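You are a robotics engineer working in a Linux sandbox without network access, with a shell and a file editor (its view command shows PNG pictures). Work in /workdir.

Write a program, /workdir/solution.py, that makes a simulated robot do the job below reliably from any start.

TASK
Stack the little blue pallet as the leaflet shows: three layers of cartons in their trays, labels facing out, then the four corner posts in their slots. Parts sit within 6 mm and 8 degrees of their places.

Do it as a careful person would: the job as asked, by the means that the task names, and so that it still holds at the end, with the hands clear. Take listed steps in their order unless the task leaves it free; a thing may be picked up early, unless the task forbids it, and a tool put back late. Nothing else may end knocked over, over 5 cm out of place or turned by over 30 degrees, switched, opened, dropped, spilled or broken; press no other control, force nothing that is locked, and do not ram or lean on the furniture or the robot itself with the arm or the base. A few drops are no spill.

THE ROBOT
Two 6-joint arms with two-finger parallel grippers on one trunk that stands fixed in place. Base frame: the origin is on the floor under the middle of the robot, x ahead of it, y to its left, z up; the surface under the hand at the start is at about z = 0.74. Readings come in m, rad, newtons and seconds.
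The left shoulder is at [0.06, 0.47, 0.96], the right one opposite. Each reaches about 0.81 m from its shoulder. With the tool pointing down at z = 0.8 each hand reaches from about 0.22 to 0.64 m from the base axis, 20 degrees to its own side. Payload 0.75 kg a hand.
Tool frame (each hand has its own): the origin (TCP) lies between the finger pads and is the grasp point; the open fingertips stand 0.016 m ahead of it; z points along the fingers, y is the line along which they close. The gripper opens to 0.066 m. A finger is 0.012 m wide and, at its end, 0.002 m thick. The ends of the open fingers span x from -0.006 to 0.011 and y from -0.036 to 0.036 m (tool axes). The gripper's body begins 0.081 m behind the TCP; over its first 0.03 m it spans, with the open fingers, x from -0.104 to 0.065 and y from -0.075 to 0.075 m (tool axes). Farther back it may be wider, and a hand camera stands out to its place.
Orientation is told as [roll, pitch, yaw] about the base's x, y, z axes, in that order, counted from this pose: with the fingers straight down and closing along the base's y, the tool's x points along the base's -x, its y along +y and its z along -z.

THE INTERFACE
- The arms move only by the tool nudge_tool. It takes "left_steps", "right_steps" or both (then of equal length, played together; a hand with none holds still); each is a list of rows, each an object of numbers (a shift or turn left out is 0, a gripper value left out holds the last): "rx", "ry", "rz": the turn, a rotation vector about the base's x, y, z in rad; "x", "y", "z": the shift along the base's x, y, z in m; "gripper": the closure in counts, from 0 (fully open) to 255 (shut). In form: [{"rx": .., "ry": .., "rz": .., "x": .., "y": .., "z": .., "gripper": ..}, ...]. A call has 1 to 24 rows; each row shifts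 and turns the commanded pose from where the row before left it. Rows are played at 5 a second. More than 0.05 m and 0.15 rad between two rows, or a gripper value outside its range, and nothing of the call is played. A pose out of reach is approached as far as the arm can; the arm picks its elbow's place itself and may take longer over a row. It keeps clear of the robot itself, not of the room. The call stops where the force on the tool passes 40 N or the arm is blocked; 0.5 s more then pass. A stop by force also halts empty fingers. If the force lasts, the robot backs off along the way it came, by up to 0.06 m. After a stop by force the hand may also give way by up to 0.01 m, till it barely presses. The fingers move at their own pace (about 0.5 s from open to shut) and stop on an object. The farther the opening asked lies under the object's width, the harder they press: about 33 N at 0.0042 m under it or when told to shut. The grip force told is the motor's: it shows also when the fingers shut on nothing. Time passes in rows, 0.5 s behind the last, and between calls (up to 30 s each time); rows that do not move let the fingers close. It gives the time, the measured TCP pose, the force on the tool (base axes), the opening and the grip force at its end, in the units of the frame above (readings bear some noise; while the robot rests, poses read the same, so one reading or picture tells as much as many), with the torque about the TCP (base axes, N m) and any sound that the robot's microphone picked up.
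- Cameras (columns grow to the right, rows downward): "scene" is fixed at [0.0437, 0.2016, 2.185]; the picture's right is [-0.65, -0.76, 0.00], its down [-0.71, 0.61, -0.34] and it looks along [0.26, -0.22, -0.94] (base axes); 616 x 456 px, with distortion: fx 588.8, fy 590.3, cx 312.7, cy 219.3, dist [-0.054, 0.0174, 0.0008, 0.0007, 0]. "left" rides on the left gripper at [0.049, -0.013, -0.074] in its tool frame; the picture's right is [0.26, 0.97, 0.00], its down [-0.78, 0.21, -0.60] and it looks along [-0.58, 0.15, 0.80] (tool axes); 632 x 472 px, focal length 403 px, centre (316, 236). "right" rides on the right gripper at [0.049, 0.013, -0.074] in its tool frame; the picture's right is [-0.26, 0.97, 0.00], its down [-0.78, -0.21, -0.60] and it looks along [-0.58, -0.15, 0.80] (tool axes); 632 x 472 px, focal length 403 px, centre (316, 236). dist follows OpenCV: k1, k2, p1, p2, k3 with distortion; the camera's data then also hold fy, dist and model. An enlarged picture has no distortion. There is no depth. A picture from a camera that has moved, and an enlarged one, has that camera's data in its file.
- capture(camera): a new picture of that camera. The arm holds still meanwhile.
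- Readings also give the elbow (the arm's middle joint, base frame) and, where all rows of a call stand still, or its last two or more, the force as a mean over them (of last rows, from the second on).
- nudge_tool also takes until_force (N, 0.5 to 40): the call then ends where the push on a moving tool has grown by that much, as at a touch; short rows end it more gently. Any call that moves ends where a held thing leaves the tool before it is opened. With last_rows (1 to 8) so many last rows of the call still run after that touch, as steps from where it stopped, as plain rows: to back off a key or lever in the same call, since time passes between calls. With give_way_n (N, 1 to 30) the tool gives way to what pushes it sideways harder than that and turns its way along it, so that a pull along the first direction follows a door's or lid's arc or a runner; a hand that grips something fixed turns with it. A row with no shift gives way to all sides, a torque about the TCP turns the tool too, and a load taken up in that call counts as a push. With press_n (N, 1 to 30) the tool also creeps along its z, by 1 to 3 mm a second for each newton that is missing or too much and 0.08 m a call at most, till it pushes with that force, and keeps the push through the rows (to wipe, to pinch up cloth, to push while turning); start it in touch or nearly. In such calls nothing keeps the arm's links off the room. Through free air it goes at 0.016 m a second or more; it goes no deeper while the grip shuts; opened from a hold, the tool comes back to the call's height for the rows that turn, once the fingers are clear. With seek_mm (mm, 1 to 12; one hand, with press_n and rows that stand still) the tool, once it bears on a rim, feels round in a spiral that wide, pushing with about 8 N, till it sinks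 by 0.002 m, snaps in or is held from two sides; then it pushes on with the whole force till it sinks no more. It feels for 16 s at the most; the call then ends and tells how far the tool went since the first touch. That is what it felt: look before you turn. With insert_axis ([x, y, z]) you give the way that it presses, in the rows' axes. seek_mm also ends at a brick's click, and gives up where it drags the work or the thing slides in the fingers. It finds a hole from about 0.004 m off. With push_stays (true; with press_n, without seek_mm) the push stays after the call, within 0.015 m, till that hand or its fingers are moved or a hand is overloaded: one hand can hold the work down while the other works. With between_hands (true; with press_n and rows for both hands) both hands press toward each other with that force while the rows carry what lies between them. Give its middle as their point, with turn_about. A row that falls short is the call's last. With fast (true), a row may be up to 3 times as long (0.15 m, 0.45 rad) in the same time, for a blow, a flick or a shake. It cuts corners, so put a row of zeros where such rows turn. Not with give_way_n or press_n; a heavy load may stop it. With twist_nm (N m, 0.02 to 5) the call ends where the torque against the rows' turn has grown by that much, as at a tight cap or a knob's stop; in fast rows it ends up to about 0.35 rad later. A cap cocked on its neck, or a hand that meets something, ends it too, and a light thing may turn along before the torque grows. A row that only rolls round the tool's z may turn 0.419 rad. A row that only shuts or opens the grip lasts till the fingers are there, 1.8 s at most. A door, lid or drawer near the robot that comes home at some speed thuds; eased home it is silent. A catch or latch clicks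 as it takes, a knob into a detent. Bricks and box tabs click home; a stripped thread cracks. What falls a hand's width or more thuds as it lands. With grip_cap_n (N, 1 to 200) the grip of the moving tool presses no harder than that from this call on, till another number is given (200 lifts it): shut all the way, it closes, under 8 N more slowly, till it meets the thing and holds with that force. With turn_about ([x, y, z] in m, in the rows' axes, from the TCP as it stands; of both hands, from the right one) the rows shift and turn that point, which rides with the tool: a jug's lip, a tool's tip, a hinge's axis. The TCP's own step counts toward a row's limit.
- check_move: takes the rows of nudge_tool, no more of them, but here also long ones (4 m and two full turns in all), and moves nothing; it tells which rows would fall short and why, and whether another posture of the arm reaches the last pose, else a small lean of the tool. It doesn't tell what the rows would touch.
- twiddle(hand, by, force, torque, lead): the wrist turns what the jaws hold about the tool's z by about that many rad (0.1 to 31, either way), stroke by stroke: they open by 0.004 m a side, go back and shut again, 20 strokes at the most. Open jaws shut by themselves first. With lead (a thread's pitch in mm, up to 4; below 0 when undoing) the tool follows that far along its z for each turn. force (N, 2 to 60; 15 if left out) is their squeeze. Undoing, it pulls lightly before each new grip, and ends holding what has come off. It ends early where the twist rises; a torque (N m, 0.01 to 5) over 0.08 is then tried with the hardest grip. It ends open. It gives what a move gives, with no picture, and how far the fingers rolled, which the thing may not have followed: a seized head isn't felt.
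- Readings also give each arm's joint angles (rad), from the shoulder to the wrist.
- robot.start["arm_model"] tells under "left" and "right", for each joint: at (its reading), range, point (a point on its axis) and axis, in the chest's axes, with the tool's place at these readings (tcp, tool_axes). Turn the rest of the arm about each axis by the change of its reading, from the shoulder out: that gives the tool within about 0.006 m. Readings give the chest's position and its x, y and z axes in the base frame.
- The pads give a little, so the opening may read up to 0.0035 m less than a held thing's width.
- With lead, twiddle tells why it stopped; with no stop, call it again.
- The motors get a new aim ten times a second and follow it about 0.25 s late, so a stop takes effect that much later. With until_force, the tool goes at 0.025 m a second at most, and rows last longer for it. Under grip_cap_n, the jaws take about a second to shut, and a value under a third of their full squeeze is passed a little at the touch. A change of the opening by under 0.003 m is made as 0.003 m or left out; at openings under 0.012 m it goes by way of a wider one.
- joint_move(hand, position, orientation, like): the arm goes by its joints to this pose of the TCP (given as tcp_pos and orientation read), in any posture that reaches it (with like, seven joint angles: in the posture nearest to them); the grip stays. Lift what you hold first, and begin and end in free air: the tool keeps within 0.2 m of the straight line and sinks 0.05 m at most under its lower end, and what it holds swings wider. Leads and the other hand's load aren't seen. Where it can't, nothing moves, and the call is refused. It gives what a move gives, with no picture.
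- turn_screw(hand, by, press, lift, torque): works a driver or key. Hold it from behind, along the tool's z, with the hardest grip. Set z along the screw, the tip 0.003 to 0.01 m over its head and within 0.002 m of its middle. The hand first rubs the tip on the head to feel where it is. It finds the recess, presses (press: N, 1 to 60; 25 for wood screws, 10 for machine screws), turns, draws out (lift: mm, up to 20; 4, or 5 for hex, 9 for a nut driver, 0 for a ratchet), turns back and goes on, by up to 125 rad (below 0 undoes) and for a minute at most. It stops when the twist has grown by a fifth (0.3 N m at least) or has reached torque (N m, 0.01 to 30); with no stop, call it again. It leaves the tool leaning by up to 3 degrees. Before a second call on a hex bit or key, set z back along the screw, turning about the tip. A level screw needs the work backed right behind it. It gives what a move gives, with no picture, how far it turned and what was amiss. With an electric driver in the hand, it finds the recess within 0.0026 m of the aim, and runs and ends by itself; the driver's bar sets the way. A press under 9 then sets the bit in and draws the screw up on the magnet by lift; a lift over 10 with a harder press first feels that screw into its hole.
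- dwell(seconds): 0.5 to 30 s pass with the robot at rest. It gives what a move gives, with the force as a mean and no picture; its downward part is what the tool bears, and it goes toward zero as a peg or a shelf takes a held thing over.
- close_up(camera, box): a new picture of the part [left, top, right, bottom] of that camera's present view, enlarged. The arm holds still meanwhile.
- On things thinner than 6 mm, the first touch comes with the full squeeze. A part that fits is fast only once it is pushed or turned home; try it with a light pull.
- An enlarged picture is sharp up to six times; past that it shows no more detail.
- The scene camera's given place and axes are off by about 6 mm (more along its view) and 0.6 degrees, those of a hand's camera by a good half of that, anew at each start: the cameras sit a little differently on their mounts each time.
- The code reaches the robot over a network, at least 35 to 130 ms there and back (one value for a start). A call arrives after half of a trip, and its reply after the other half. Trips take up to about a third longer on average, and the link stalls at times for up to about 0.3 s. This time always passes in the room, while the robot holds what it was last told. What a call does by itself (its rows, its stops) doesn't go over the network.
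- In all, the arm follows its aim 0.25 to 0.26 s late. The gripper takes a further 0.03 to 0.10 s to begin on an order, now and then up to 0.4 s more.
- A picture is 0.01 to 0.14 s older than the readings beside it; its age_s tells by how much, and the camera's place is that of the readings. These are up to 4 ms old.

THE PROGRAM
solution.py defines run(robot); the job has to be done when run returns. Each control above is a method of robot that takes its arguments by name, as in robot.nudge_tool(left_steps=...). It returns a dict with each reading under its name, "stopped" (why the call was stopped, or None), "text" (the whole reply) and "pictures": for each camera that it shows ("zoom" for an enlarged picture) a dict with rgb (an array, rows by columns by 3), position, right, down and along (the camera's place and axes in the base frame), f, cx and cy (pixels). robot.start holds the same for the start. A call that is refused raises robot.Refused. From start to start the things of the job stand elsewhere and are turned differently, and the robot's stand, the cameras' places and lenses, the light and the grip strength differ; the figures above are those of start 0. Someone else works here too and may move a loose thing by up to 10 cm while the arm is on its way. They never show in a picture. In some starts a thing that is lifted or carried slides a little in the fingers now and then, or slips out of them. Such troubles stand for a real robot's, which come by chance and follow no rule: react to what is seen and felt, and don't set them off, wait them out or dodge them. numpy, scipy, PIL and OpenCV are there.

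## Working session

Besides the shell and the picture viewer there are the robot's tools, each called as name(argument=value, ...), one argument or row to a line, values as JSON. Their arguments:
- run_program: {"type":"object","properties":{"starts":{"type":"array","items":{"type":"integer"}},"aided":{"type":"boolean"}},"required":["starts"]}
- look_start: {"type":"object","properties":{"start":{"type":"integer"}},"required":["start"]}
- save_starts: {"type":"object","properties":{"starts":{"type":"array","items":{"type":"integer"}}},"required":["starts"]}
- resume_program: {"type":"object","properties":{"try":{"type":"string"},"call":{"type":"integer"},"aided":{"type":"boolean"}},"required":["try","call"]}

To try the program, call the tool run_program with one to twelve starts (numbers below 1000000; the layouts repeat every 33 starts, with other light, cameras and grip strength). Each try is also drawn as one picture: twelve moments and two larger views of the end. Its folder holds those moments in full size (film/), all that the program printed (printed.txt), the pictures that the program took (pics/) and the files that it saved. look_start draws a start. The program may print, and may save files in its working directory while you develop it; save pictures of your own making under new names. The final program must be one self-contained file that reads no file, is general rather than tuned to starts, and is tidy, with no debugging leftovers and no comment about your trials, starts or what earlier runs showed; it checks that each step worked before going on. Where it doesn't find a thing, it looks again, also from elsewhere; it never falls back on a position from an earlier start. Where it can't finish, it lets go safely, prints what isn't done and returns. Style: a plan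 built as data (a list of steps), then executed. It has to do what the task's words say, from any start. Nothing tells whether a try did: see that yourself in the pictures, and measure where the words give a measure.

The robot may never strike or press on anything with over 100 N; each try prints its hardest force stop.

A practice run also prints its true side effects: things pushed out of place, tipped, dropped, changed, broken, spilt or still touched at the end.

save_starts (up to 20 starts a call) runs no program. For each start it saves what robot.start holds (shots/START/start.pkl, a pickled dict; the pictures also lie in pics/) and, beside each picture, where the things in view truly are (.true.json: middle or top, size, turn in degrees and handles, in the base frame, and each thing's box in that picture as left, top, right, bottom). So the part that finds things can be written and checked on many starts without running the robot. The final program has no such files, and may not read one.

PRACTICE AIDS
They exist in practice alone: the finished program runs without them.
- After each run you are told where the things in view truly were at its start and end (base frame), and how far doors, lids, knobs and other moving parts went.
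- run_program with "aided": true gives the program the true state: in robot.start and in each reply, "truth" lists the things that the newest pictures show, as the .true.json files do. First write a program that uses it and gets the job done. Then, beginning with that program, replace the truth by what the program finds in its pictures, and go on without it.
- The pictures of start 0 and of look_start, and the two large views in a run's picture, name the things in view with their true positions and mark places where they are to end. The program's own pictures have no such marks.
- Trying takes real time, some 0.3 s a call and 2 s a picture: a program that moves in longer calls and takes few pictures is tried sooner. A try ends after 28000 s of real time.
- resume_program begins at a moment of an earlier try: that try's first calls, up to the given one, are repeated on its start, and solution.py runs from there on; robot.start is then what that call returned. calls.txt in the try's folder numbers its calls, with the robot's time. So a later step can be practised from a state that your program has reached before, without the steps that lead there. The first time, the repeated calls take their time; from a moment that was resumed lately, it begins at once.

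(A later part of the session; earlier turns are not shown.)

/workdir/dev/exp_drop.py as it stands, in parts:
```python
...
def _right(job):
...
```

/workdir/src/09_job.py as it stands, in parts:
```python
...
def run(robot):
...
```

run_program(
  starts=[4486,4494,4534,4562,4597,4632,4669,4704,4740,4774,4809,4844],
)

```text
start 4486: the program ran to its end; ended at 1414 s after 826 calls; force stops 0; side effects: none; picture: runs/036_start4486/film.png
truly, at the start (base frame, m): model pallet middle [0.489, 0.086, 0.755], turned -91.0 degrees; layer tray middle [0.519, 0.34, 0.747], turned 89.0 degrees; small carton middle [0.41, -0.104, 0.76], turned -87.0 degrees; small carton middle [0.312, -0.161, 0.76], turned -155.0 degrees; small carton middle [0.366, 0.523, 0.76], turned 3.0 degrees; small carton middle [0.332, 0.449, 0.76], turned -8.0 degrees; layer tray middle [0.574, -0.126, 0.747], turned -86.0 degrees; small carton middle [0.482, -0.274, 0.76], turned -65.0 degrees; small carton middle [0.418, -0.451, 0.76], turned -48.0 degrees; small carton middle [0.323, 0.06, 0.76], turned -10.0 degrees; small carton middle [0.419, -0.359, 0.76], turned 0.0 degrees; layer tray middle [0.603, 0.543, 0.747], turned -100.0 degrees; small carton middle [0.66, 0.196, 0.76], turned 68.0 degrees; small carton middle [0.327, 0.31, 0.76], turned -73.0 degrees; small carton middle [0.413, 0.218, 0.76], turned 6.0 degrees; small carton middle [0.313, 0.187, 0.76], turned 103.0 degrees
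truly, at the end (base frame, m): model pallet middle [0.385, -0.118, 0.755], turned -76.0 degrees; layer tray middle [0.386, -0.118, 0.82], turned 104.0 degrees; small carton middle [0.337, -0.105, 0.793], turned -75.0 degrees; small carton middle [0.398, -0.067, 0.793], turned -166.0 degrees; small carton middle [0.374, -0.165, 0.879], turned 14.0 degrees; small carton middle [0.432, -0.129, 0.879], turned 104.0 degrees; layer tray middle [0.385, -0.117, 0.777], turned -76.0 degrees; small carton middle [0.348, -0.15, 0.836], turned -76.0 degrees; small carton middle [0.352, -0.082, 0.836], turned -166.0 degrees; small carton middle [0.421, -0.084, 0.836], turned 104.0 degrees; layer tray middle [0.385, -0.118, 0.863], turned -165.0 degrees; small carton middle [0.336, -0.105, 0.879], turned -75.0 degrees; small carton middle [0.398, -0.071, 0.879], turned -165.0 degrees; corner post middle [0.432, -0.038, 0.834], turned 14.0 degrees; corner post middle [0.464, -0.164, 0.834], turned -76.0 degrees; corner post middle [0.306, -0.07, 0.834], turned 105.0 degrees
The pallet is stacked.

start 4494: the program ran to its end; ended at 2166 s after 1287 calls; force stops 0; side effects: none; picture: runs/036_start4494/film.png
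truly, at the start (base frame, m): model pallet middle [0.583, 0.018, 0.755], turned -81.0 degrees; layer tray middle [0.596, 0.233, 0.747], turned -94.0 degrees; small carton middle [0.404, -0.1, 0.76], turned -112.0 degrees; small carton middle [0.429, -0.214, 0.76], turned 112.0 degrees; small carton middle [0.453, 0.482, 0.76], turned 66.0 degrees; small carton middle [0.36, 0.459, 0.76], turned -99.0 degrees; layer tray middle [0.604, -0.17, 0.747], turned -96.0 degrees; small carton middle [0.46, -0.31, 0.76], turned -12.0 degrees; small carton middle [0.348, -0.404, 0.76], turned 170.0 degrees; small carton middle [0.76, -0.233, 0.76], turned -116.0 degrees; small carton middle [0.73, -0.412, 0.76], turned -158.0 degrees; layer tray middle [0.688, 0.413, 0.747], turned -92.0 degrees; small carton middle [0.496, 0.367, 0.76], turned 84.0 degrees; small carton middle [0.4, 0.019, 0.76], turned 137.0 degrees; small carton middle [0.471, 0.224, 0.76], turned -100.0 degrees; small carton middle [0.375, 0.18, 0.76], turned 156.0 degrees
truly, at the end (base frame, m): model pallet middle [0.405, -0.13, 0.755], turned -82.0 degrees; layer tray middle [0.406, -0.13, 0.82], turned -82.0 degrees; small carton middle [0.36, -0.11, 0.793], turned -83.0 degrees; small carton middle [0.423, -0.082, 0.793], turned -173.0 degrees; small carton middle [0.357, -0.114, 0.879], turned -82.0 degrees; small carton middle [0.42, -0.082, 0.879], turned -171.0 degrees; layer tray middle [0.405, -0.129, 0.777], turned -82.0 degrees; small carton middle [0.446, -0.101, 0.836], turned 97.0 degrees; small carton middle [0.378, -0.092, 0.836], turned -172.0 degrees; layer tray middle [0.405, -0.129, 0.863], turned -82.0 degrees; small carton middle [0.449, -0.146, 0.879], turned 98.0 degrees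; small carton middle [0.387, -0.175, 0.879], turned 8.0 degrees; corner post middle [0.479, -0.185, 0.834], turned -82.0 degrees; corner post middle [0.46, -0.057, 0.834], turned 8.0 degrees; corner post middle [0.331, -0.075, 0.834], turned 98.0 degrees; corner post middle [0.35, -0.203, 0.834], turned -172.0 degrees
The pallet is stacked.

start 4534: the program ran to its end; ended at 1325 s after 768 calls; force stops 0; side effects: none; picture: runs/036_start4534/film.png
truly, at the start (base frame, m): model pallet middle [0.584, 0.027, 0.755], turned -97.0 degrees; layer tray middle [0.603, 0.213, 0.747], turned -94.0 degrees; small carton middle [0.458, -0.133, 0.76], turned -85.0 degrees; small carton middle [0.395, -0.133, 0.76], turned -90.0 degrees; small carton middle [0.461, 0.402, 0.76], turned 159.0 degrees; small carton middle [0.402, 0.539, 0.76], turned -168.0 degrees; layer tray middle [0.603, -0.162, 0.747], turned -83.0 degrees; small carton middle [0.501, -0.48, 0.76], turned 162.0 degrees; small carton middle [0.424, -0.354, 0.76], turned -79.0 degrees; small carton middle [0.45, -0.245, 0.76], turned -109.0 degrees; small carton middle [0.327, -0.141, 0.76], turned -80.0 degrees; layer tray middle [0.64, 0.455, 0.747], turned 123.0 degrees; small carton middle [0.475, 0.302, 0.76], turned -86.0 degrees; small carton middle [0.371, 0.258, 0.76], turned -24.0 degrees; small carton middle [0.42, 0.147, 0.76], turned 66.0 degrees; small carton middle [0.392, -0.024, 0.76], turned 113.0 degrees
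truly, at the end (base frame, m): model pallet middle [0.385, -0.122, 0.755], turned -97.0 degrees; layer tray middle [0.386, -0.121, 0.82], turned -98.0 degrees; small carton middle [0.414, -0.079, 0.793], turned 173.0 degrees; small carton middle [0.427, -0.149, 0.879], turned 83.0 degrees; small carton middle [0.357, -0.162, 0.879], turned -7.0 degrees; layer tray middle [0.386, -0.121, 0.777], turned -97.0 degrees; small carton middle [0.432, -0.103, 0.836], turned 82.0 degrees; small carton middle [0.37, -0.075, 0.836], turned 173.0 degrees; layer tray middle [0.386, -0.121, 0.863], turned 83.0 degrees; small carton middle [0.412, -0.081, 0.879], turned 173.0 degrees; small carton middle [0.346, -0.093, 0.879], turned -96.0 degrees; corner post middle [0.458, -0.065, 0.834], turned -7.0 degrees; corner post middle [0.442, -0.194, 0.834], turned -97.0 degrees; corner post middle [0.329, -0.05, 0.834], turned 83.0 degrees; corner post middle [0.313, -0.178, 0.834], turned 173.0 degrees
The pallet is stacked.

start 4562: the program ran to its end; ended at 1257 s after 720 calls; force stops 0; side effects: none; picture: runs/036_start4562/film.png
truly, at the start (base frame, m): model pallet middle [0.56, -0.021, 0.755], turned -104.0 degrees; layer tray middle [0.564, 0.193, 0.747], turned -64.0 degrees; small carton middle [0.698, -0.267, 0.76], turned 146.0 degrees; small carton middle [0.376, -0.052, 0.76], turned 158.0 degrees; small carton middle [0.409, 0.478, 0.76], turned -73.0 degrees; small carton middle [0.317, 0.445, 0.76], turned 56.0 degrees; layer tray middle [0.558, -0.217, 0.747], turned -87.0 degrees; small carton middle [0.482, -0.516, 0.76], turned 139.0 degrees; small carton middle [0.417, -0.273, 0.76], turned 59.0 degrees; small carton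 middle [0.308, -0.256, 0.76], turned -165.0 degrees; small carton middle [0.325, -0.394, 0.76], turned 120.0 degrees; layer tray middle [0.653, 0.391, 0.747], turned 87.0 degrees; small carton middle [0.405, 0.25, 0.76], turned -57.0 degrees; small carton middle [0.327, 0.124, 0.76], turned -166.0 degrees; small carton middle [0.41, 0.125, 0.76], turned -90.0 degrees; small carton middle [0.42, 0.386, 0.76], turned -179.0 degrees
truly, at the end (base frame, m): model pallet middle [0.374, -0.101, 0.755], turned -107.0 degrees; layer tray middle [0.374, -0.101, 0.82], turned -17.0 degrees; small carton middle [0.34, -0.135, 0.879], turned -17.0 degrees; small carton middle [0.409, -0.134, 0.879], turned 73.0 degrees; layer tray middle [0.374, -0.1, 0.777], turned -106.0 degrees; layer tray middle [0.374, -0.1, 0.863], turned 73.0 degrees; small carton middle [0.339, -0.067, 0.879], turned -107.0 degrees; small carton middle [0.408, -0.065, 0.879], turned 163.0 degrees; corner post middle [0.456, -0.058, 0.834], turned -17.0 degrees; corner post middle [0.293, -0.143, 0.834], turned 163.0 degrees; corner post middle [0.331, -0.019, 0.834], turned 73.0 degrees; corner post middle [0.417, -0.182, 0.834], turned -107.0 degrees; folded blue t-shirt middle [0.465, 0.835, 0.792], turned -90.0 degrees; folded blue t-shirt middle [0.465, 0.83, 0.771], turned -89.0 degrees; folded blue t-shirt middle [0.465, 0.835, 0.75], turned -91.0 degrees
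The pallet is stacked.

start 4597: the program ran to its end; ended at 1104 s after 674 calls; force stops 0; side effects: none; picture: runs/036_start4597/film.png
truly, at the start (base frame, m): model pallet middle [0.523, -0.012, 0.755], turned -99.0 degrees; layer tray middle [0.566, 0.182, 0.747], turned -86.0 degrees; small carton middle [0.426, -0.184, 0.76], turned -86.0 degrees; small carton middle [0.344, -0.087, 0.76], turned 4.0 degrees; small carton middle [0.418, 0.393, 0.76], turned -91.0 degrees; small carton middle [0.33, 0.456, 0.76], turned -14.0 degrees; layer tray middle [0.586, -0.2, 0.747], turned 89.0 degrees; small carton middle [0.347, -0.433, 0.76], turned -47.0 degrees; small carton middle [0.527, -0.507, 0.76], turned 115.0 degrees; small carton middle [0.643, -0.352, 0.76], turned -125.0 degrees; small carton middle [0.34, -0.192, 0.76], turned -82.0 degrees; layer tray middle [0.649, 0.38, 0.747], turned 21.0 degrees; small carton middle [0.395, 0.255, 0.76], turned -104.0 degrees; small carton middle [0.366, 0.121, 0.76], turned 134.0 degrees; small carton middle [0.319, 0.015, 0.76], turned 31.0 degrees; small carton middle [0.311, 0.236, 0.76], turned -98.0 degrees
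truly, at the end (base frame, m): model pallet middle [0.418, -0.111, 0.755], turned -94.0 degrees; layer tray middle [0.418, -0.11, 0.82], turned -94.0 degrees; small carton middle [0.459, -0.14, 0.879], turned 85.0 degrees; small carton middle [0.391, -0.153, 0.879], turned -5.0 degrees; layer tray middle [0.419, -0.111, 0.777], turned 85.0 degrees; small carton middle [0.399, -0.068, 0.836], turned 175.0 degrees; small carton middle [0.374, -0.131, 0.836], turned -94.0 degrees; layer tray middle [0.418, -0.111, 0.863], turned -5.0 degrees; small carton middle [0.445, -0.069, 0.879], turned 175.0 degrees; small carton middle [0.392, -0.151, 0.793], turned -5.0 degrees; small carton middle [0.378, -0.084, 0.793], turned -94.0 degrees; small carton middle [0.377, -0.084, 0.879], turned -95.0 degrees; corner post middle [0.488, -0.051, 0.834], turned -5.0 degrees; corner post middle [0.348, -0.17, 0.834], turned 175.0 degrees; corner post middle [0.359, -0.042, 0.834], turned 86.0 degrees; corner post middle [0.478, -0.18, 0.834], turned -94.0 degrees
The pallet is stacked.

start 4632: the program ran to its end; ended at 1376 s after 754 calls; force stops 0; side effects: none; picture: runs/036_start4632/film.png
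truly, at the start (base frame, m): model pallet middle [0.577, -0.054, 0.755], turned 96.0 degrees; layer tray middle [0.644, 0.159, 0.747], turned 1.0 degrees; small carton middle [0.481, -0.579, 0.76], turned 36.0 degrees; small carton middle [0.38, -0.14, 0.76], turned 47.0 degrees; small carton middle [0.453, 0.419, 0.76], turned -6.0 degrees; small carton middle [0.388, 0.326, 0.76], turned 101.0 degrees; layer tray middle [0.587, -0.259, 0.747], turned -77.0 degrees; small carton middle [0.471, -0.472, 0.76], turned -101.0 degrees; small carton middle [0.377, -0.462, 0.76], turned 10.0 degrees; small carton middle [0.443, -0.351, 0.76], turned -86.0 degrees; small carton middle [0.359, -0.276, 0.76], turned -90.0 degrees; layer tray middle [0.736, 0.367, 0.747], turned 18.0 degrees; small carton middle [0.471, 0.148, 0.76], turned 28.0 degrees; small carton middle [0.336, 0.213, 0.76], turned 118.0 degrees; small carton middle [0.421, -0.031, 0.76], turned 16.0 degrees; small carton middle [0.363, 0.079, 0.76], turned 131.0 degrees
truly, at the end (base frame, m): model pallet middle [0.392, -0.114, 0.755], turned 103.0 degrees; layer tray middle [0.393, -0.112, 0.82], turned 13.0 degrees; small carton middle [0.345, -0.099, 0.793], turned -77.0 degrees; small carton middle [0.453, 0.419, 0.76], turned -6.0 degrees; small carton middle [0.388, 0.326, 0.76], turned 101.0 degrees; layer tray middle [0.392, -0.114, 0.777], turned -77.0 degrees; small carton middle [0.361, -0.076, 0.836], turned -167.0 degrees; small carton middle [0.429, -0.081, 0.836], turned 103.0 degrees; small carton middle [0.424, -0.151, 0.836], turned 13.0 degrees; small carton middle [0.355, -0.145, 0.836], turned -77.0 degrees; layer tray middle [0.477, 0.145, 0.774], turned -27.0 degrees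; small carton middle [0.534, 0.12, 0.76], turned 76.0 degrees; small carton middle [0.336, 0.213, 0.76], turned 118.0 degrees; small carton middle [0.379, -0.159, 0.793], turned 13.0 degrees; corner post middle [0.638, -0.455, 0.832], turned -91.0 degrees; corner post middle [0.639, -0.396, 0.832], turned -1.0 degrees
Stopped because the tray is not where it should be. Not done: tray 3, carton 1 of layer 3, carton 2 of layer 3, carton 3 of layer 3, carton 4 of layer 3, post 1, post 2, post 3, post 4, stand clear.

start 4669: the program ran to its end; ended at 1183 s after 717 calls; force stops 0; side effects: none; picture: runs/036_start4669/film.png
truly, at the start (base frame, m): model pallet middle [0.549, -0.012, 0.755], turned -91.0 degrees; layer tray middle [0.598, 0.174, 0.747], turned -94.0 degrees; small carton middle [0.378, -0.038, 0.76], turned 178.0 degrees; small carton middle [0.402, -0.154, 0.76], turned 161.0 degrees; small carton middle [0.397, 0.405, 0.76], turned -87.0 degrees; small carton middle [0.311, 0.381, 0.76], turned -103.0 degrees; layer tray middle [0.598, -0.205, 0.747], turned -89.0 degrees; small carton middle [0.714, -0.446, 0.76], turned 46.0 degrees; small carton middle [0.412, -0.499, 0.76], turned -167.0 degrees; small carton middle [0.387, -0.303, 0.76], turned -74.0 degrees; small carton middle [0.385, -0.405, 0.76], turned -172.0 degrees; layer tray middle [0.687, 0.364, 0.747], turned 124.0 degrees; small carton middle [0.435, 0.3, 0.76], turned -81.0 degrees; small carton middle [0.319, 0.048, 0.76], turned 106.0 degrees; small carton middle [0.434, 0.187, 0.76], turned -98.0 degrees; small carton middle [0.334, 0.194, 0.76], turned -19.0 degrees
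truly, at the end (base frame, m): model pallet middle [0.397, -0.123, 0.755], turned -84.0 degrees; layer tray middle [0.398, -0.122, 0.82], turned -84.0 degrees; small carton middle [0.353, -0.106, 0.793], turned -84.0 degrees; small carton middle [0.416, -0.076, 0.793], turned -173.0 degrees; small carton middle [0.38, -0.167, 0.879], turned 6.0 degrees; small carton middle [0.445, -0.138, 0.879], turned 96.0 degrees; layer tray middle [0.397, -0.124, 0.777], turned -83.0 degrees; small carton middle [0.437, -0.094, 0.836], turned 96.0 degrees; small carton middle [0.357, -0.15, 0.836], turned -84.0 degrees; small carton middle [0.369, -0.083, 0.836], turned -174.0 degrees; layer tray middle [0.398, -0.121, 0.863], turned 97.0 degrees; small carton middle [0.415, -0.076, 0.879], turned -173.0 degrees; small carton middle [0.378, -0.169, 0.793], turned 6.0 degrees; small carton middle [0.352, -0.103, 0.879], turned -84.0 degrees; corner post middle [0.454, -0.051, 0.834], turned 6.0 degrees; corner post middle [0.34, -0.195, 0.834], turned -173.0 degrees
The pallet is stacked.

start 4704: the program ran to its end; ended at 1587 s after 972 calls; force stops 0; side effects: none; picture: runs/036_start4704/film.png
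truly, at the start (base frame, m): model pallet middle [0.524, 0.081, 0.755], turned -87.0 degrees; layer tray middle [0.551, 0.289, 0.747], turned -77.0 degrees; small carton middle [0.428, -0.068, 0.76], turned -81.0 degrees; small carton middle [0.345, -0.048, 0.76], turned 60.0 degrees; small carton middle [0.323, 0.535, 0.76], turned 92.0 degrees; small carton middle [0.356, 0.441, 0.76], turned 175.0 degrees; layer tray middle [0.577, -0.121, 0.747], turned 140.0 degrees; small carton middle [0.716, -0.306, 0.76], turned 106.0 degrees; small carton middle [0.306, -0.192, 0.76], turned -107.0 degrees; small carton middle [0.525, -0.442, 0.76], turned -122.0 degrees; small carton middle [0.402, -0.202, 0.76], turned 124.0 degrees; layer tray middle [0.539, 0.534, 0.747], turned 160.0 degrees; small carton middle [0.395, 0.344, 0.76], turned -97.0 degrees; small carton middle [0.312, 0.351, 0.76], turned 68.0 degrees; small carton middle [0.373, 0.187, 0.76], turned -12.0 degrees; small carton middle [0.347, 0.066, 0.76], turned 10.0 degrees
truly, at the end (base frame, m): model pallet middle [0.356, -0.086, 0.755], turned -73.0 degrees; layer tray middle [0.357, -0.086, 0.82], turned -73.0 degrees; small carton middle [0.307, -0.077, 0.793], turned -73.0 degrees; small carton middle [0.346, -0.136, 0.879], turned 17.0 degrees; small carton middle [0.402, -0.096, 0.879], turned 108.0 degrees; layer tray middle [0.356, -0.086, 0.777], turned 17.0 degrees; small carton middle [0.324, -0.052, 0.836], turned -162.0 degrees; layer tray middle [0.355, -0.087, 0.863], turned 108.0 degrees; small carton middle [0.306, -0.079, 0.879], turned -72.0 degrees; small carton middle [0.363, -0.037, 0.879], turned -162.0 degrees; corner post middle [0.4, -0.005, 0.834], turned 17.0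 degrees; corner post middle [0.313, -0.167, 0.834], turned -163.0 degrees; corner post middle [0.276, -0.043, 0.834], turned 107.0 degrees; corner post middle [0.437, -0.129, 0.834], turned -73.0 degrees; folded blue t-shirt middle [0.465, 0.935, 0.792], turned -90.0 degrees
The pallet is stacked.

start 4740: the program ran to its end; ended at 1241 s after 705 calls; force stops 0; side effects: none; picture: runs/036_start4740/film.png
truly, at the start (base frame, m): model pallet middle [0.513, 0.037, 0.755], turned 88.0 degrees; layer tray middle [0.628, 0.232, 0.747], turned -80.0 degrees; small carton middle [0.661, 0.064, 0.76], turned 96.0 degrees; small carton middle [0.329, -0.056, 0.76], turned -105.0 degrees; small carton middle [0.429, 0.505, 0.76], turned 84.0 degrees; small carton middle [0.347, 0.509, 0.76], turned 75.0 degrees; layer tray middle [0.588, -0.146, 0.747], turned -89.0 degrees; small carton middle [0.338, -0.178, 0.76], turned -86.0 degrees; small carton middle [0.427, -0.372, 0.76], turned 171.0 degrees; small carton middle [0.436, -0.273, 0.76], turned -14.0 degrees; small carton middle [0.533, -0.5, 0.76], turned -59.0 degrees; layer tray middle [0.642, 0.475, 0.747], turned -17.0 degrees; small carton middle [0.445, 0.392, 0.76], turned -125.0 degrees; small carton middle [0.324, 0.092, 0.76], turned 81.0 degrees; small carton middle [0.475, 0.223, 0.76], turned -73.0 degrees; small carton middle [0.356, 0.208, 0.76], turned -89.0 degrees
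truly, at the end (base frame, m): model pallet middle [0.403, -0.121, 0.755], turned 92.0 degrees; layer tray middle [0.404, -0.121, 0.82], turned -88.0 degrees; small carton middle [0.448, -0.143, 0.879], turned 92.0 degrees; small carton middle [0.382, -0.164, 0.879], turned 2.0 degrees; layer tray middle [0.404, -0.12, 0.777], turned -88.0 degrees; small carton middle [0.379, -0.079, 0.836], turned -178.0 degrees; layer tray middle [0.404, -0.12, 0.863], turned -88.0 degrees; small carton middle [0.425, -0.077, 0.879], turned -178.0 degrees; small carton middle [0.359, -0.098, 0.879], turned -88.0 degrees; corner post middle [0.467, -0.053, 0.834], turned 2.0 degrees; corner post middle [0.469, -0.184, 0.834], turned -88.0 degrees; corner post middle [0.337, -0.057, 0.834], turned 92.0 degrees; corner post middle [0.34, -0.187, 0.834], turned -178.0 degrees; folded blue t-shirt middle [0.515, 0.885, 0.792], turned -90.0 degrees
The pallet is stacked.

start 4774: the program ran to its end; ended at 1220 s after 716 calls; force stops 0; side effects: none; picture: runs/036_start4774/film.png
truly, at the start (base frame, m): model pallet middle [0.499, -0.112, 0.755], turned -96.0 degrees; layer tray middle [0.531, 0.09, 0.747], turned -94.0 degrees; small carton middle [0.31, -0.379, 0.76], turned 12.0 degrees; small carton middle [0.327, -0.174, 0.76], turned 39.0 degrees; small carton middle [0.476, 0.319, 0.76], turned -72.0 degrees; small carton middle [0.326, 0.05, 0.76], turned -35.0 degrees; layer tray middle [0.57, -0.319, 0.747], turned -92.0 degrees; small carton middle [0.683, -0.492, 0.76], turned -32.0 degrees; small carton middle [0.364, -0.564, 0.76], turned 150.0 degrees; small carton middle [0.408, -0.363, 0.76], turned -79.0 degrees; small carton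 middle [0.537, -0.599, 0.76], turned 72.0 degrees; layer tray middle [0.68, 0.273, 0.747], turned -164.0 degrees; small carton middle [0.416, 0.074, 0.76], turned -87.0 degrees; small carton middle [0.322, 0.153, 0.76], turned -16.0 degrees; small carton middle [0.38, 0.257, 0.76], turned -70.0 degrees; small carton middle [0.346, -0.064, 0.76], turned 133.0 degrees
truly, at the end (base frame, m): model pallet middle [0.41, -0.145, 0.755], turned -94.0 degrees; layer tray middle [0.41, -0.145, 0.82], turned -94.0 degrees; small carton middle [0.437, -0.103, 0.793], turned 176.0 degrees; small carton middle [0.385, -0.186, 0.793], turned -4.0 degrees; small carton middle [0.383, -0.187, 0.879], turned -4.0 degrees; small carton middle [0.368, -0.119, 0.793], turned -94.0 degrees; layer tray middle [0.41, -0.145, 0.777], turned -94.0 degrees; small carton middle [0.391, -0.102, 0.836], turned 176.0 degrees; small carton middle [0.365, -0.166, 0.836], turned -94.0 degrees; small carton middle [0.454, -0.124, 0.836], turned 86.0 degrees; layer tray middle [0.409, -0.144, 0.863], turned 176.0 degrees; small carton middle [0.435, -0.103, 0.879], turned 176.0 degrees; small carton middle [0.451, -0.17, 0.879], turned 86.0 degrees; small carton middle [0.367, -0.119, 0.879], turned -94.0 degrees; corner post middle [0.479, -0.084, 0.834], turned -3.0 degrees; corner post middle [0.341, -0.206, 0.834], turned 177.0 degrees
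The pallet is stacked.

start 4809: the program ran to its end; ended at 1158 s after 666 calls; force stops 0; side effects: none; picture: runs/036_start4809/film.png
truly, at the start (base frame, m): model pallet middle [0.565, -0.02, 0.755], turned 103.0 degrees; layer tray middle [0.535, 0.168, 0.747], turned -90.0 degrees; small carton middle [0.402, -0.202, 0.76], turned 180.0 degrees; small carton middle [0.389, -0.002, 0.76], turned 94.0 degrees; small carton middle [0.471, 0.382, 0.76], turned 93.0 degrees; small carton middle [0.335, 0.331, 0.76], turned -18.0 degrees; layer tray middle [0.583, -0.22, 0.747], turned -12.0 degrees; small carton middle [0.427, -0.343, 0.76], turned 104.0 degrees; small carton middle [0.432, -0.539, 0.76], turned 56.0 degrees; small carton middle [0.405, -0.437, 0.76], turned -177.0 degrees; small carton middle [0.328, -0.32, 0.76], turned 38.0 degrees; layer tray middle [0.731, 0.318, 0.747], turned -174.0 degrees; small carton middle [0.403, 0.211, 0.76], turned -93.0 degrees; small carton middle [0.312, 0.224, 0.76], turned -163.0 degrees; small carton middle [0.318, -0.095, 0.76], turned 95.0 degrees; small carton middle [0.345, 0.106, 0.76], turned -123.0 degrees
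truly, at the end (base frame, m): model pallet middle [0.466, -0.182, 0.755], turned 108.0 degrees; layer tray middle [0.466, -0.182, 0.82], turned -72.0 degrees; small carton middle [0.456, -0.23, 0.793], turned 18.0 degrees; small carton middle [0.457, -0.231, 0.879], turned 19.0 degrees; small carton middle [0.514, -0.191, 0.879], turned 108.0 degrees; layer tray middle [0.465, -0.182, 0.777], turned 18.0 degrees; small carton middle [0.43, -0.217, 0.836], turned -72.0 degrees; small carton middle [0.431, -0.148, 0.836], turned -162.0 degrees; layer tray middle [0.466, -0.183, 0.863], turned -162.0 degrees; small carton middle [0.418, -0.176, 0.879], turned -72.0 degrees; small carton middle [0.473, -0.137, 0.879], turned -162.0 degrees; small carton middle [0.417, -0.174, 0.793], turned -71.0 degrees; corner post middle [0.507, -0.1, 0.834], turned 18.0 degrees; corner post middle [0.547, -0.223, 0.834], turned -72.0 degrees; corner post middle [0.384, -0.141, 0.834], turned 108.0 degrees; corner post middle [0.425, -0.264, 0.834], turned -162.0 degrees
The pallet is stacked.

start 4844: the program ran to its end; ended at 1288 s after 776 calls; force stops 0; side effects: none; picture: runs/036_start4844/film.png
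truly, at the start (base frame, m): model pallet middle [0.553, 0.045, 0.755], turned -4.0 degrees; layer tray middle [0.55, 0.222, 0.747], turned -90.0 degrees; small carton middle [0.413, -0.122, 0.76], turned -78.0 degrees; small carton middle [0.303, -0.064, 0.76], turned 100.0 degrees; small carton middle [0.366, 0.409, 0.76], turned -105.0 degrees; small carton middle [0.346, 0.527, 0.76], turned -37.0 degrees; layer tray middle [0.546, -0.159, 0.747], turned 177.0 degrees; small carton middle [0.353, -0.4, 0.76], turned 33.0 degrees; small carton middle [0.406, -0.292, 0.76], turned -107.0 degrees; small carton middle [0.676, -0.428, 0.76], turned -135.0 degrees; small carton middle [0.28, -0.186, 0.76], turned 93.0 degrees; layer tray middle [0.635, 0.404, 0.747], turned -68.0 degrees; small carton middle [0.415, 0.217, 0.76], turned -85.0 degrees; small carton middle [0.322, 0.287, 0.76], turned -90.0 degrees; small carton middle [0.388, 0.101, 0.76], turned -27.0 degrees; small carton middle [0.288, 0.138, 0.76], turned -72.0 degrees
truly, at the end (base frame, m): model pallet middle [0.417, -0.126, 0.755], turned -19.0 degrees; layer tray middle [0.417, -0.125, 0.82], turned -109.0 degrees; small carton middle [0.452, -0.16, 0.793], turned 71.0 degrees; small carton middle [0.382, -0.16, 0.879], turned -18.0 degrees; small carton middle [0.385, -0.089, 0.879], turned -109.0 degrees; layer tray middle [0.418, -0.126, 0.777], turned 161.0 degrees; small carton middle [0.425, -0.175, 0.836], turned -18.0 degrees; small carton middle [0.368, -0.135, 0.836], turned -109.0 degrees; layer tray middle [0.416, -0.126, 0.863], turned -109.0 degrees; small carton middle [0.453, -0.091, 0.879], turned 161.0 degrees; small carton middle [0.45, -0.162, 0.879], turned 71.0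 degrees; small carton middle [0.381, -0.159, 0.793], turned -19.0 degrees; corner post middle [0.457, -0.208, 0.834], turned -109.0 degrees; corner post middle [0.5, -0.085, 0.834], turned -19.0 degrees; corner post middle [0.377, -0.043, 0.834], turned 71.0 degrees; corner post middle [0.335, -0.167, 0.834], turned 161.0 degrees
The pallet is stacked.
```

```bash
cd /workdir; ls runs/036_start4632; ls runs/036_start4632/pics | tail -30; tail -70 runs/036_start4632/calls.txt | cut -c1-220
```

```text
calls.txt
film
film.png
pics
printed.txt
solution.py
785_right.json
785_right.png
787_right.json
787_right.png
789_right.json
789_right.png
791_right.json
791_right.png
794_left.json
794_left.png
796_left.json
796_left.png
798_left.json
798_left.png
800_left.json
800_left.png
802_left.json
802_left.png
804_left.json
804_left.png
807_right.json
807_right.png
808_zoom.json
808_zoom.png
810_right.json
810_right.png
812_right.json
812_right.png
814_right.json
814_right.png
685 1240.6 s close_up
686 1241.8 s close_up
687 1242.5 s close_up
688 1243.4 s close_up
689 1247.8 s nudge_tool
690 1250.8 s nudge_tool
691 1250.9 s capture
692 1255.7 s nudge_tool
693 1255.8 s capture
694 1261.8 s nudge_tool
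695 1261.9 s capture
696 1269.7 s nudge_tool
697 1274.2 s nudge_tool
698 1274.2 s capture
699 1277.4 s nudge_tool
700 1277.5 s capture
701 1280.0 s nudge_tool
702 1280.1 s capture
703 1283.0 s nudge_tool
704 1283.1 s capture
705 1285.4 s nudge_tool
706 1285.5 s capture
707 1288.4 s nudge_tool
708 1292.8 s nudge_tool
709 1292.9 s capture
710 1295.8 s nudge_tool
711 1295.9 s capture
712 1298.9 s nudge_tool
713 1299.0 s capture
714 1301.2 s nudge_tool
715 1301.3 s capture
716 1304.2 s nudge_tool
717 1304.3 s capture
718 1306.9 s nudge_tool
719 1307.0 s capture
720 1310.4 s nudge_tool
721 1315.1 s nudge_tool
722 1315.2 s capture
723 1318.7 s nudge_tool
724 1318.8 s capture
725 1321.2 s nudge_tool
726 1321.3 s capture
727 1324.6 s nudge_tool
728 1324.6 s capture
729 1328.8 s nudge_tool
730 1328.8 s capture
731 1332.6 s nudge_tool
732 1337.0 s nudge_tool
733 1337.1 s capture
734 1339.8 s nudge_tool
735 1339.9 s capture
736 1343.3 s nudge_tool
737 1343.4 s capture
738 1345.9 s nudge_tool
739 1346.0 s capture
740 1348.9 s nudge_tool
741 1349.0 s capture
742 1351.5 s nudge_tool
743 1351.5 s capture
744 1354.9 s nudge_tool
745 1358.7 s nudge_tool
746 1358.8 s capture
747 1359.7 s close_up
748 1364.3 s nudge_tool
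749 1364.4 s capture
750 1367.7 s nudge_tool
751 1367.8 s capture
752 1371.4 s nudge_tool
753 1371.5 s capture
754 1376.5 s nudge_tool
```

View /workdir/runs/036_start4632/film.png

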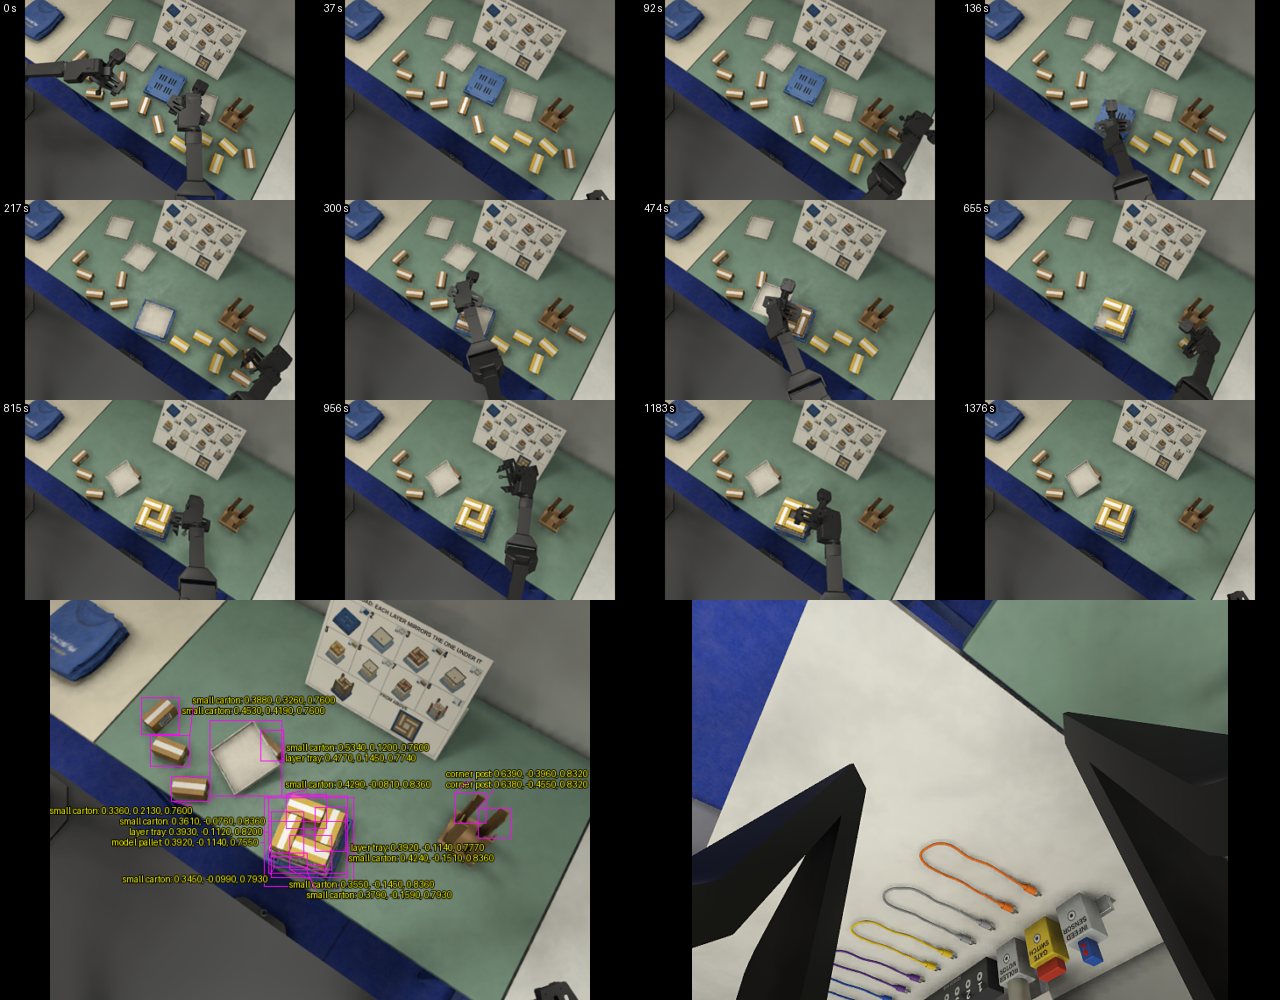

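View /workdir/runs/036_start4669/film.png

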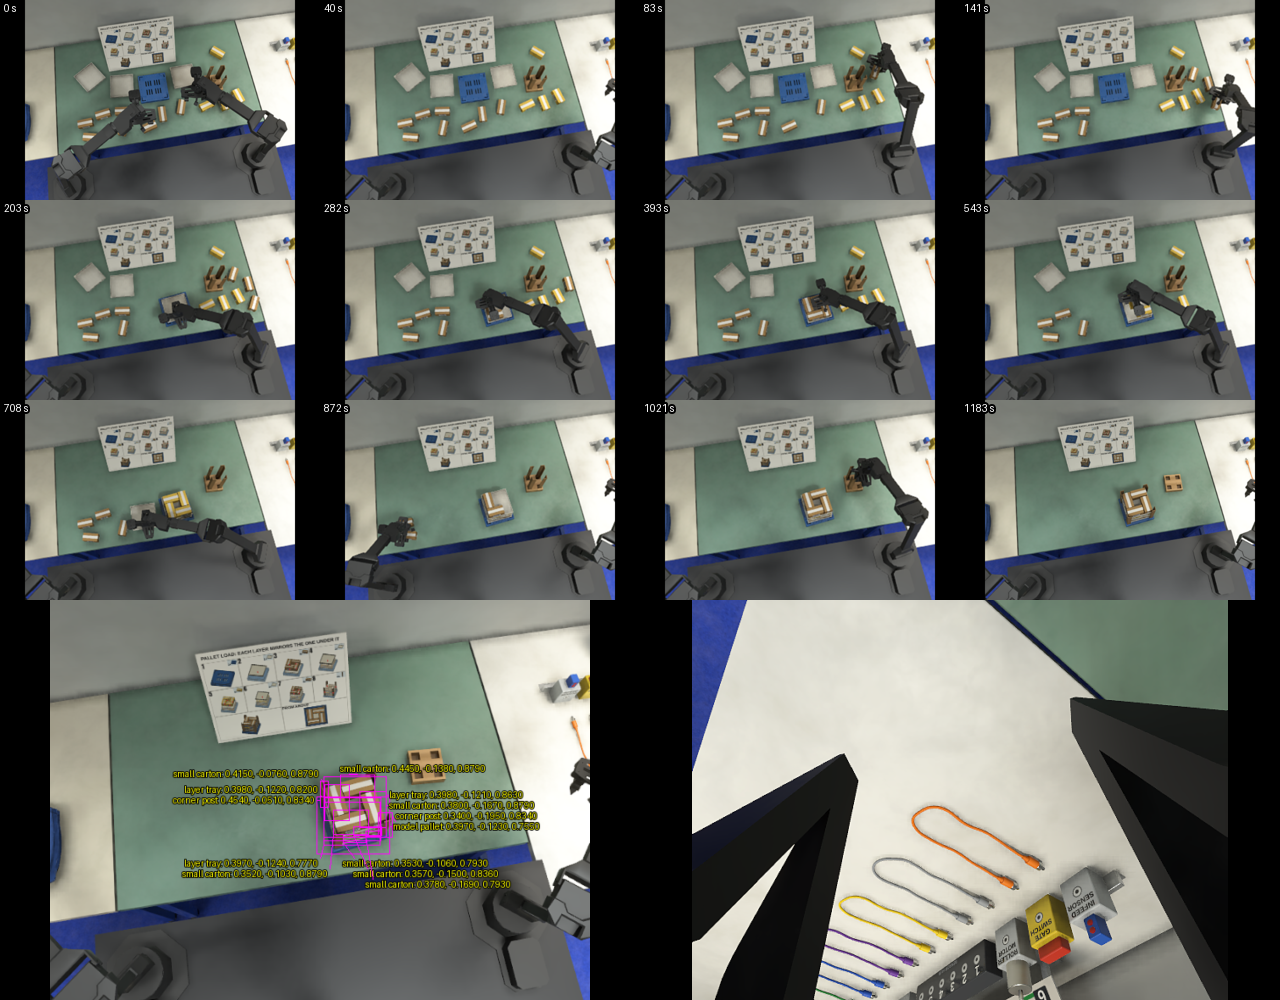

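```bash
cd /workdir; cat dev/tile.py; for s in 4486 4494 4534 4562 4597 4669 4704 4740 4774 4809 4844; do echo $s $(ls runs/036_start$s/pics/*.png | tail -4 | xargs -n1 basename); done; awk '$2>660 && $2<830' runs/036_start4632/calls.txt | tr '\n' ';' | cut -c1-3000; echo; ls runs/036_start4632/pics/*.png | xargs -n1 basename | sed -n 150,260p | tr '\n' ' '; cat runs/036_start4632/pics/000_scene.json | head -40
```

```text
import cv2,numpy as np,sys
out,cols,scale=sys.argv[1],int(sys.argv[2]),float(sys.argv[3])
ims=[]
for f in sys.argv[4:]:
    im=cv2.imread(f); im=cv2.resize(im,(int(632*scale),int(472*scale)),interpolation=cv2.INTER_AREA if scale<1 else cv2.INTER_CUBIC)
    cv2.putText(im,f.split('/')[-1][:-4],(3,14),0,0.5,(0,0,255),1); ims.append(im)
while len(ims)%cols: ims.append(np.zeros_like(ims[0]))
cv2.imwrite(out,np.vstack([np.hstack(ims[i:i+cols]) for i in range(0,len(ims),cols)]))
4486 874_right.png 877_right.png 883_right.png 885_right.png
4494 992_right.png 996_right.png 998_right.png 999_zoom.png
4534 819_right.png 825_right.png 827_right.png 829_right.png
4562 765_right.png 772_right.png 774_right.png 776_right.png
4597 721_right.png 724_right.png 726_right.png 728_right.png
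4669 763_right.png 769_right.png 771_right.png 773_right.png
4704 991_right.png 993_right.png 994_zoom.png 998_right.png
4740 752_right.png 758_right.png 760_right.png 762_right.png
4774 762_right.png 765_right.png 771_right.png 773_right.png
4809 716_right.png 718_right.png 720_right.png 722_right.png
4844 829_right.png 832_right.png 834_right.png 836_right.png
386 661.8 s nudge_tool;387 663.6 s nudge_tool;388 666.9 s nudge_tool;389 667.0 s capture;390 669.3 s nudge_tool;391 671.1 s nudge_tool;392 671.2 s capture;393 673.2 s nudge_tool;394 674.4 s nudge_tool;395 676.1 s nudge_tool;396 677.7 s nudge_tool;397 678.7 s nudge_tool;398 680.9 s nudge_tool;399 681.0 s capture;400 683.6 s nudge_tool;401 683.7 s capture;402 684.1 s close_up;403 688.7 s nudge_tool;404 692.8 s nudge_tool;405 692.9 s capture;406 695.1 s nudge_tool;407 695.9 s nudge_tool;408 697.7 s nudge_tool;409 701.0 s nudge_tool;410 701.0 s capture;411 702.9 s nudge_tool;412 704.5 s nudge_tool;413 706.5 s nudge_tool;414 708.1 s nudge_tool;415 709.8 s nudge_tool;416 711.4 s nudge_tool;417 713.1 s nudge_tool;418 714.1 s nudge_tool;419 716.1 s nudge_tool;420 716.2 s capture;421 716.4 s close_up;422 720.0 s nudge_tool;423 720.1 s capture;424 724.5 s nudge_tool;425 724.7 s close_up;426 726.0 s close_up;427 727.2 s close_up;428 727.9 s close_up;429 732.4 s nudge_tool;430 736.0 s nudge_tool;431 736.1 s close_up;432 737.3 s close_up;433 738.5 s close_up;434 739.2 s close_up;435 740.2 s close_up;436 744.6 s nudge_tool;437 747.7 s nudge_tool;438 747.7 s capture;439 752.9 s nudge_tool;440 753.0 s capture;441 757.9 s nudge_tool;442 758.0 s capture;443 765.9 s nudge_tool;444 770.3 s nudge_tool;445 770.4 s capture;446 773.6 s nudge_tool;447 773.7 s capture;448 776.1 s nudge_tool;449 776.2 s capture;450 779.2 s nudge_tool;451 779.3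 s capture;452 781.6 s nudge_tool;453 781.7 s capture;454 784.7 s nudge_tool;455 789.1 s nudge_tool;456 789.2 s capture;457 792.1 s nudge_tool;458 792.2 s capture;459 795.2 s nudge_tool;460 795.3 s capture;461 797.6 s nudge_tool;462 797.7 s capture;463 800.6 s nudge_tool;464 800.7 s capture;465 803.3 s nudge_tool;466 803.4 s capture;467 806.8 s nudge_tool;468 811.4 s nudge_tool;469 811.5 s capture;470 815.0 s nudge_tool;471 815.1 s capture;472 817.5 s nudge_tool;473 817.6 s capture;474 820.9 s nudge_tool;475 821.0 s capture;476 825.2 s nudge_tool;477 825.2 s capture;478 829.0 s nudge_tool;

515_left.png 517_left.png 520_right.png 523_right.png 525_right.png 527_right.png 529_right.png 532_left.png 534_left.png 536_left.png 538_left.png 540_left.png 542_left.png 544_left.png 546_left.png 549_zoom.png 550_zoom.png 551_zoom.png 552_zoom.png 555_zoom.png 556_zoom.png 557_zoom.png 558_zoom.png 559_zoom.png 562_left.png 564_left.png 566_left.png 570_right.png 572_right.png 574_right.png 576_right.png 578_right.png 581_left.png 583_left.png 585_left.png 587_left.png 589_left.png 591_left.png 596_right.png 598_right.png 600_right.png 602_right.png 604_right.png 607_left.png 609_left.png 611_left.png 613_left.png 615_left.png 617_left.png 620_right.png 621_zoom.png 623_right.png 626_right.png 628_right.png 629_zoom.png 631_right.png 633_right.png 635_right.png 636_zoom.png 639_left.png 641_left.png 643_zoom.png 644_zoom.png 645_zoom.png 646_zoom.png 649_zoom.png 650_zoom.png 651_zoom.png 652_zoom.png 653_zoom.png 657_left.png 659_left.png 661_left.png 664_right.png 666_right.png 668_right.png 670_right.png 672_right.png 675_left.png 677_left.png 679_left.png 681_left.png 684_left.png 686_left.png 690_right.png 692_right.png 694_right.png 696_right.png 698_right.png 701_left.png 703_left.png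 705_left.png 707_left.png 709_left.png 711_left.png 715_right.png 716_zoom.png 718_right.png 720_right.png 722_right.png 723_zoom.png 725_right.png 727_right.png 729_right.png 730_zoom.png 733_left.png 735_left.png 737_zoom.png 738_zoom.png 739_zoom.png 740_zoom.png {"position": [0.1501, -0.3152, 1.8838], "right": [0.5559, -0.8312, 0.0], "down": [-0.7767, -0.5195, -0.3561], "along": [0.296, 0.198, -0.9344], "f": 545.5, "cx": 312.7, "cy": 219.3, "fy": 546.9, "dist": [-0.054, 0.0174, 0.0008, 0.0007, 0], "model": "radial", "age_s": 0.078}
```

```bash
cd /workdir; P=runs/036_start4632/pics; F=$(ls $P/*.png | awk -F/ '{n=$NF+0; if(n>=400 && n<=462) print}'); echo $F | tr ' ' '\n' | xargs -n1 basename | tr '\n' ' '; python dev/tile.py tmp/f4632.png 5 0.45 $F
python - <<'E'
import glob,os,subprocess
fs=[]
for s in [4486,4494,4534,4562,4597,4669,4704,4740,4774,4809,4844]:
    p=sorted(glob.glob(f'runs/036_start{s}/pics/*_right.png'),key=lambda f:int(os.path.basename(f).split('_')[0]))
    fs+= [p[-2],p[-1]]
subprocess.run(['python','dev/tile.py','tmp/ends.png','4','0.62']+fs)
E
```

```text
405_right.png 408_right.png 417_right.png 424_right.png 426_right.png 427_zoom.png 430_right.png 437_right.png 440_right.png 447_right.png 449_right.png 450_zoom.png 454_left.png 459_left.png 
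```

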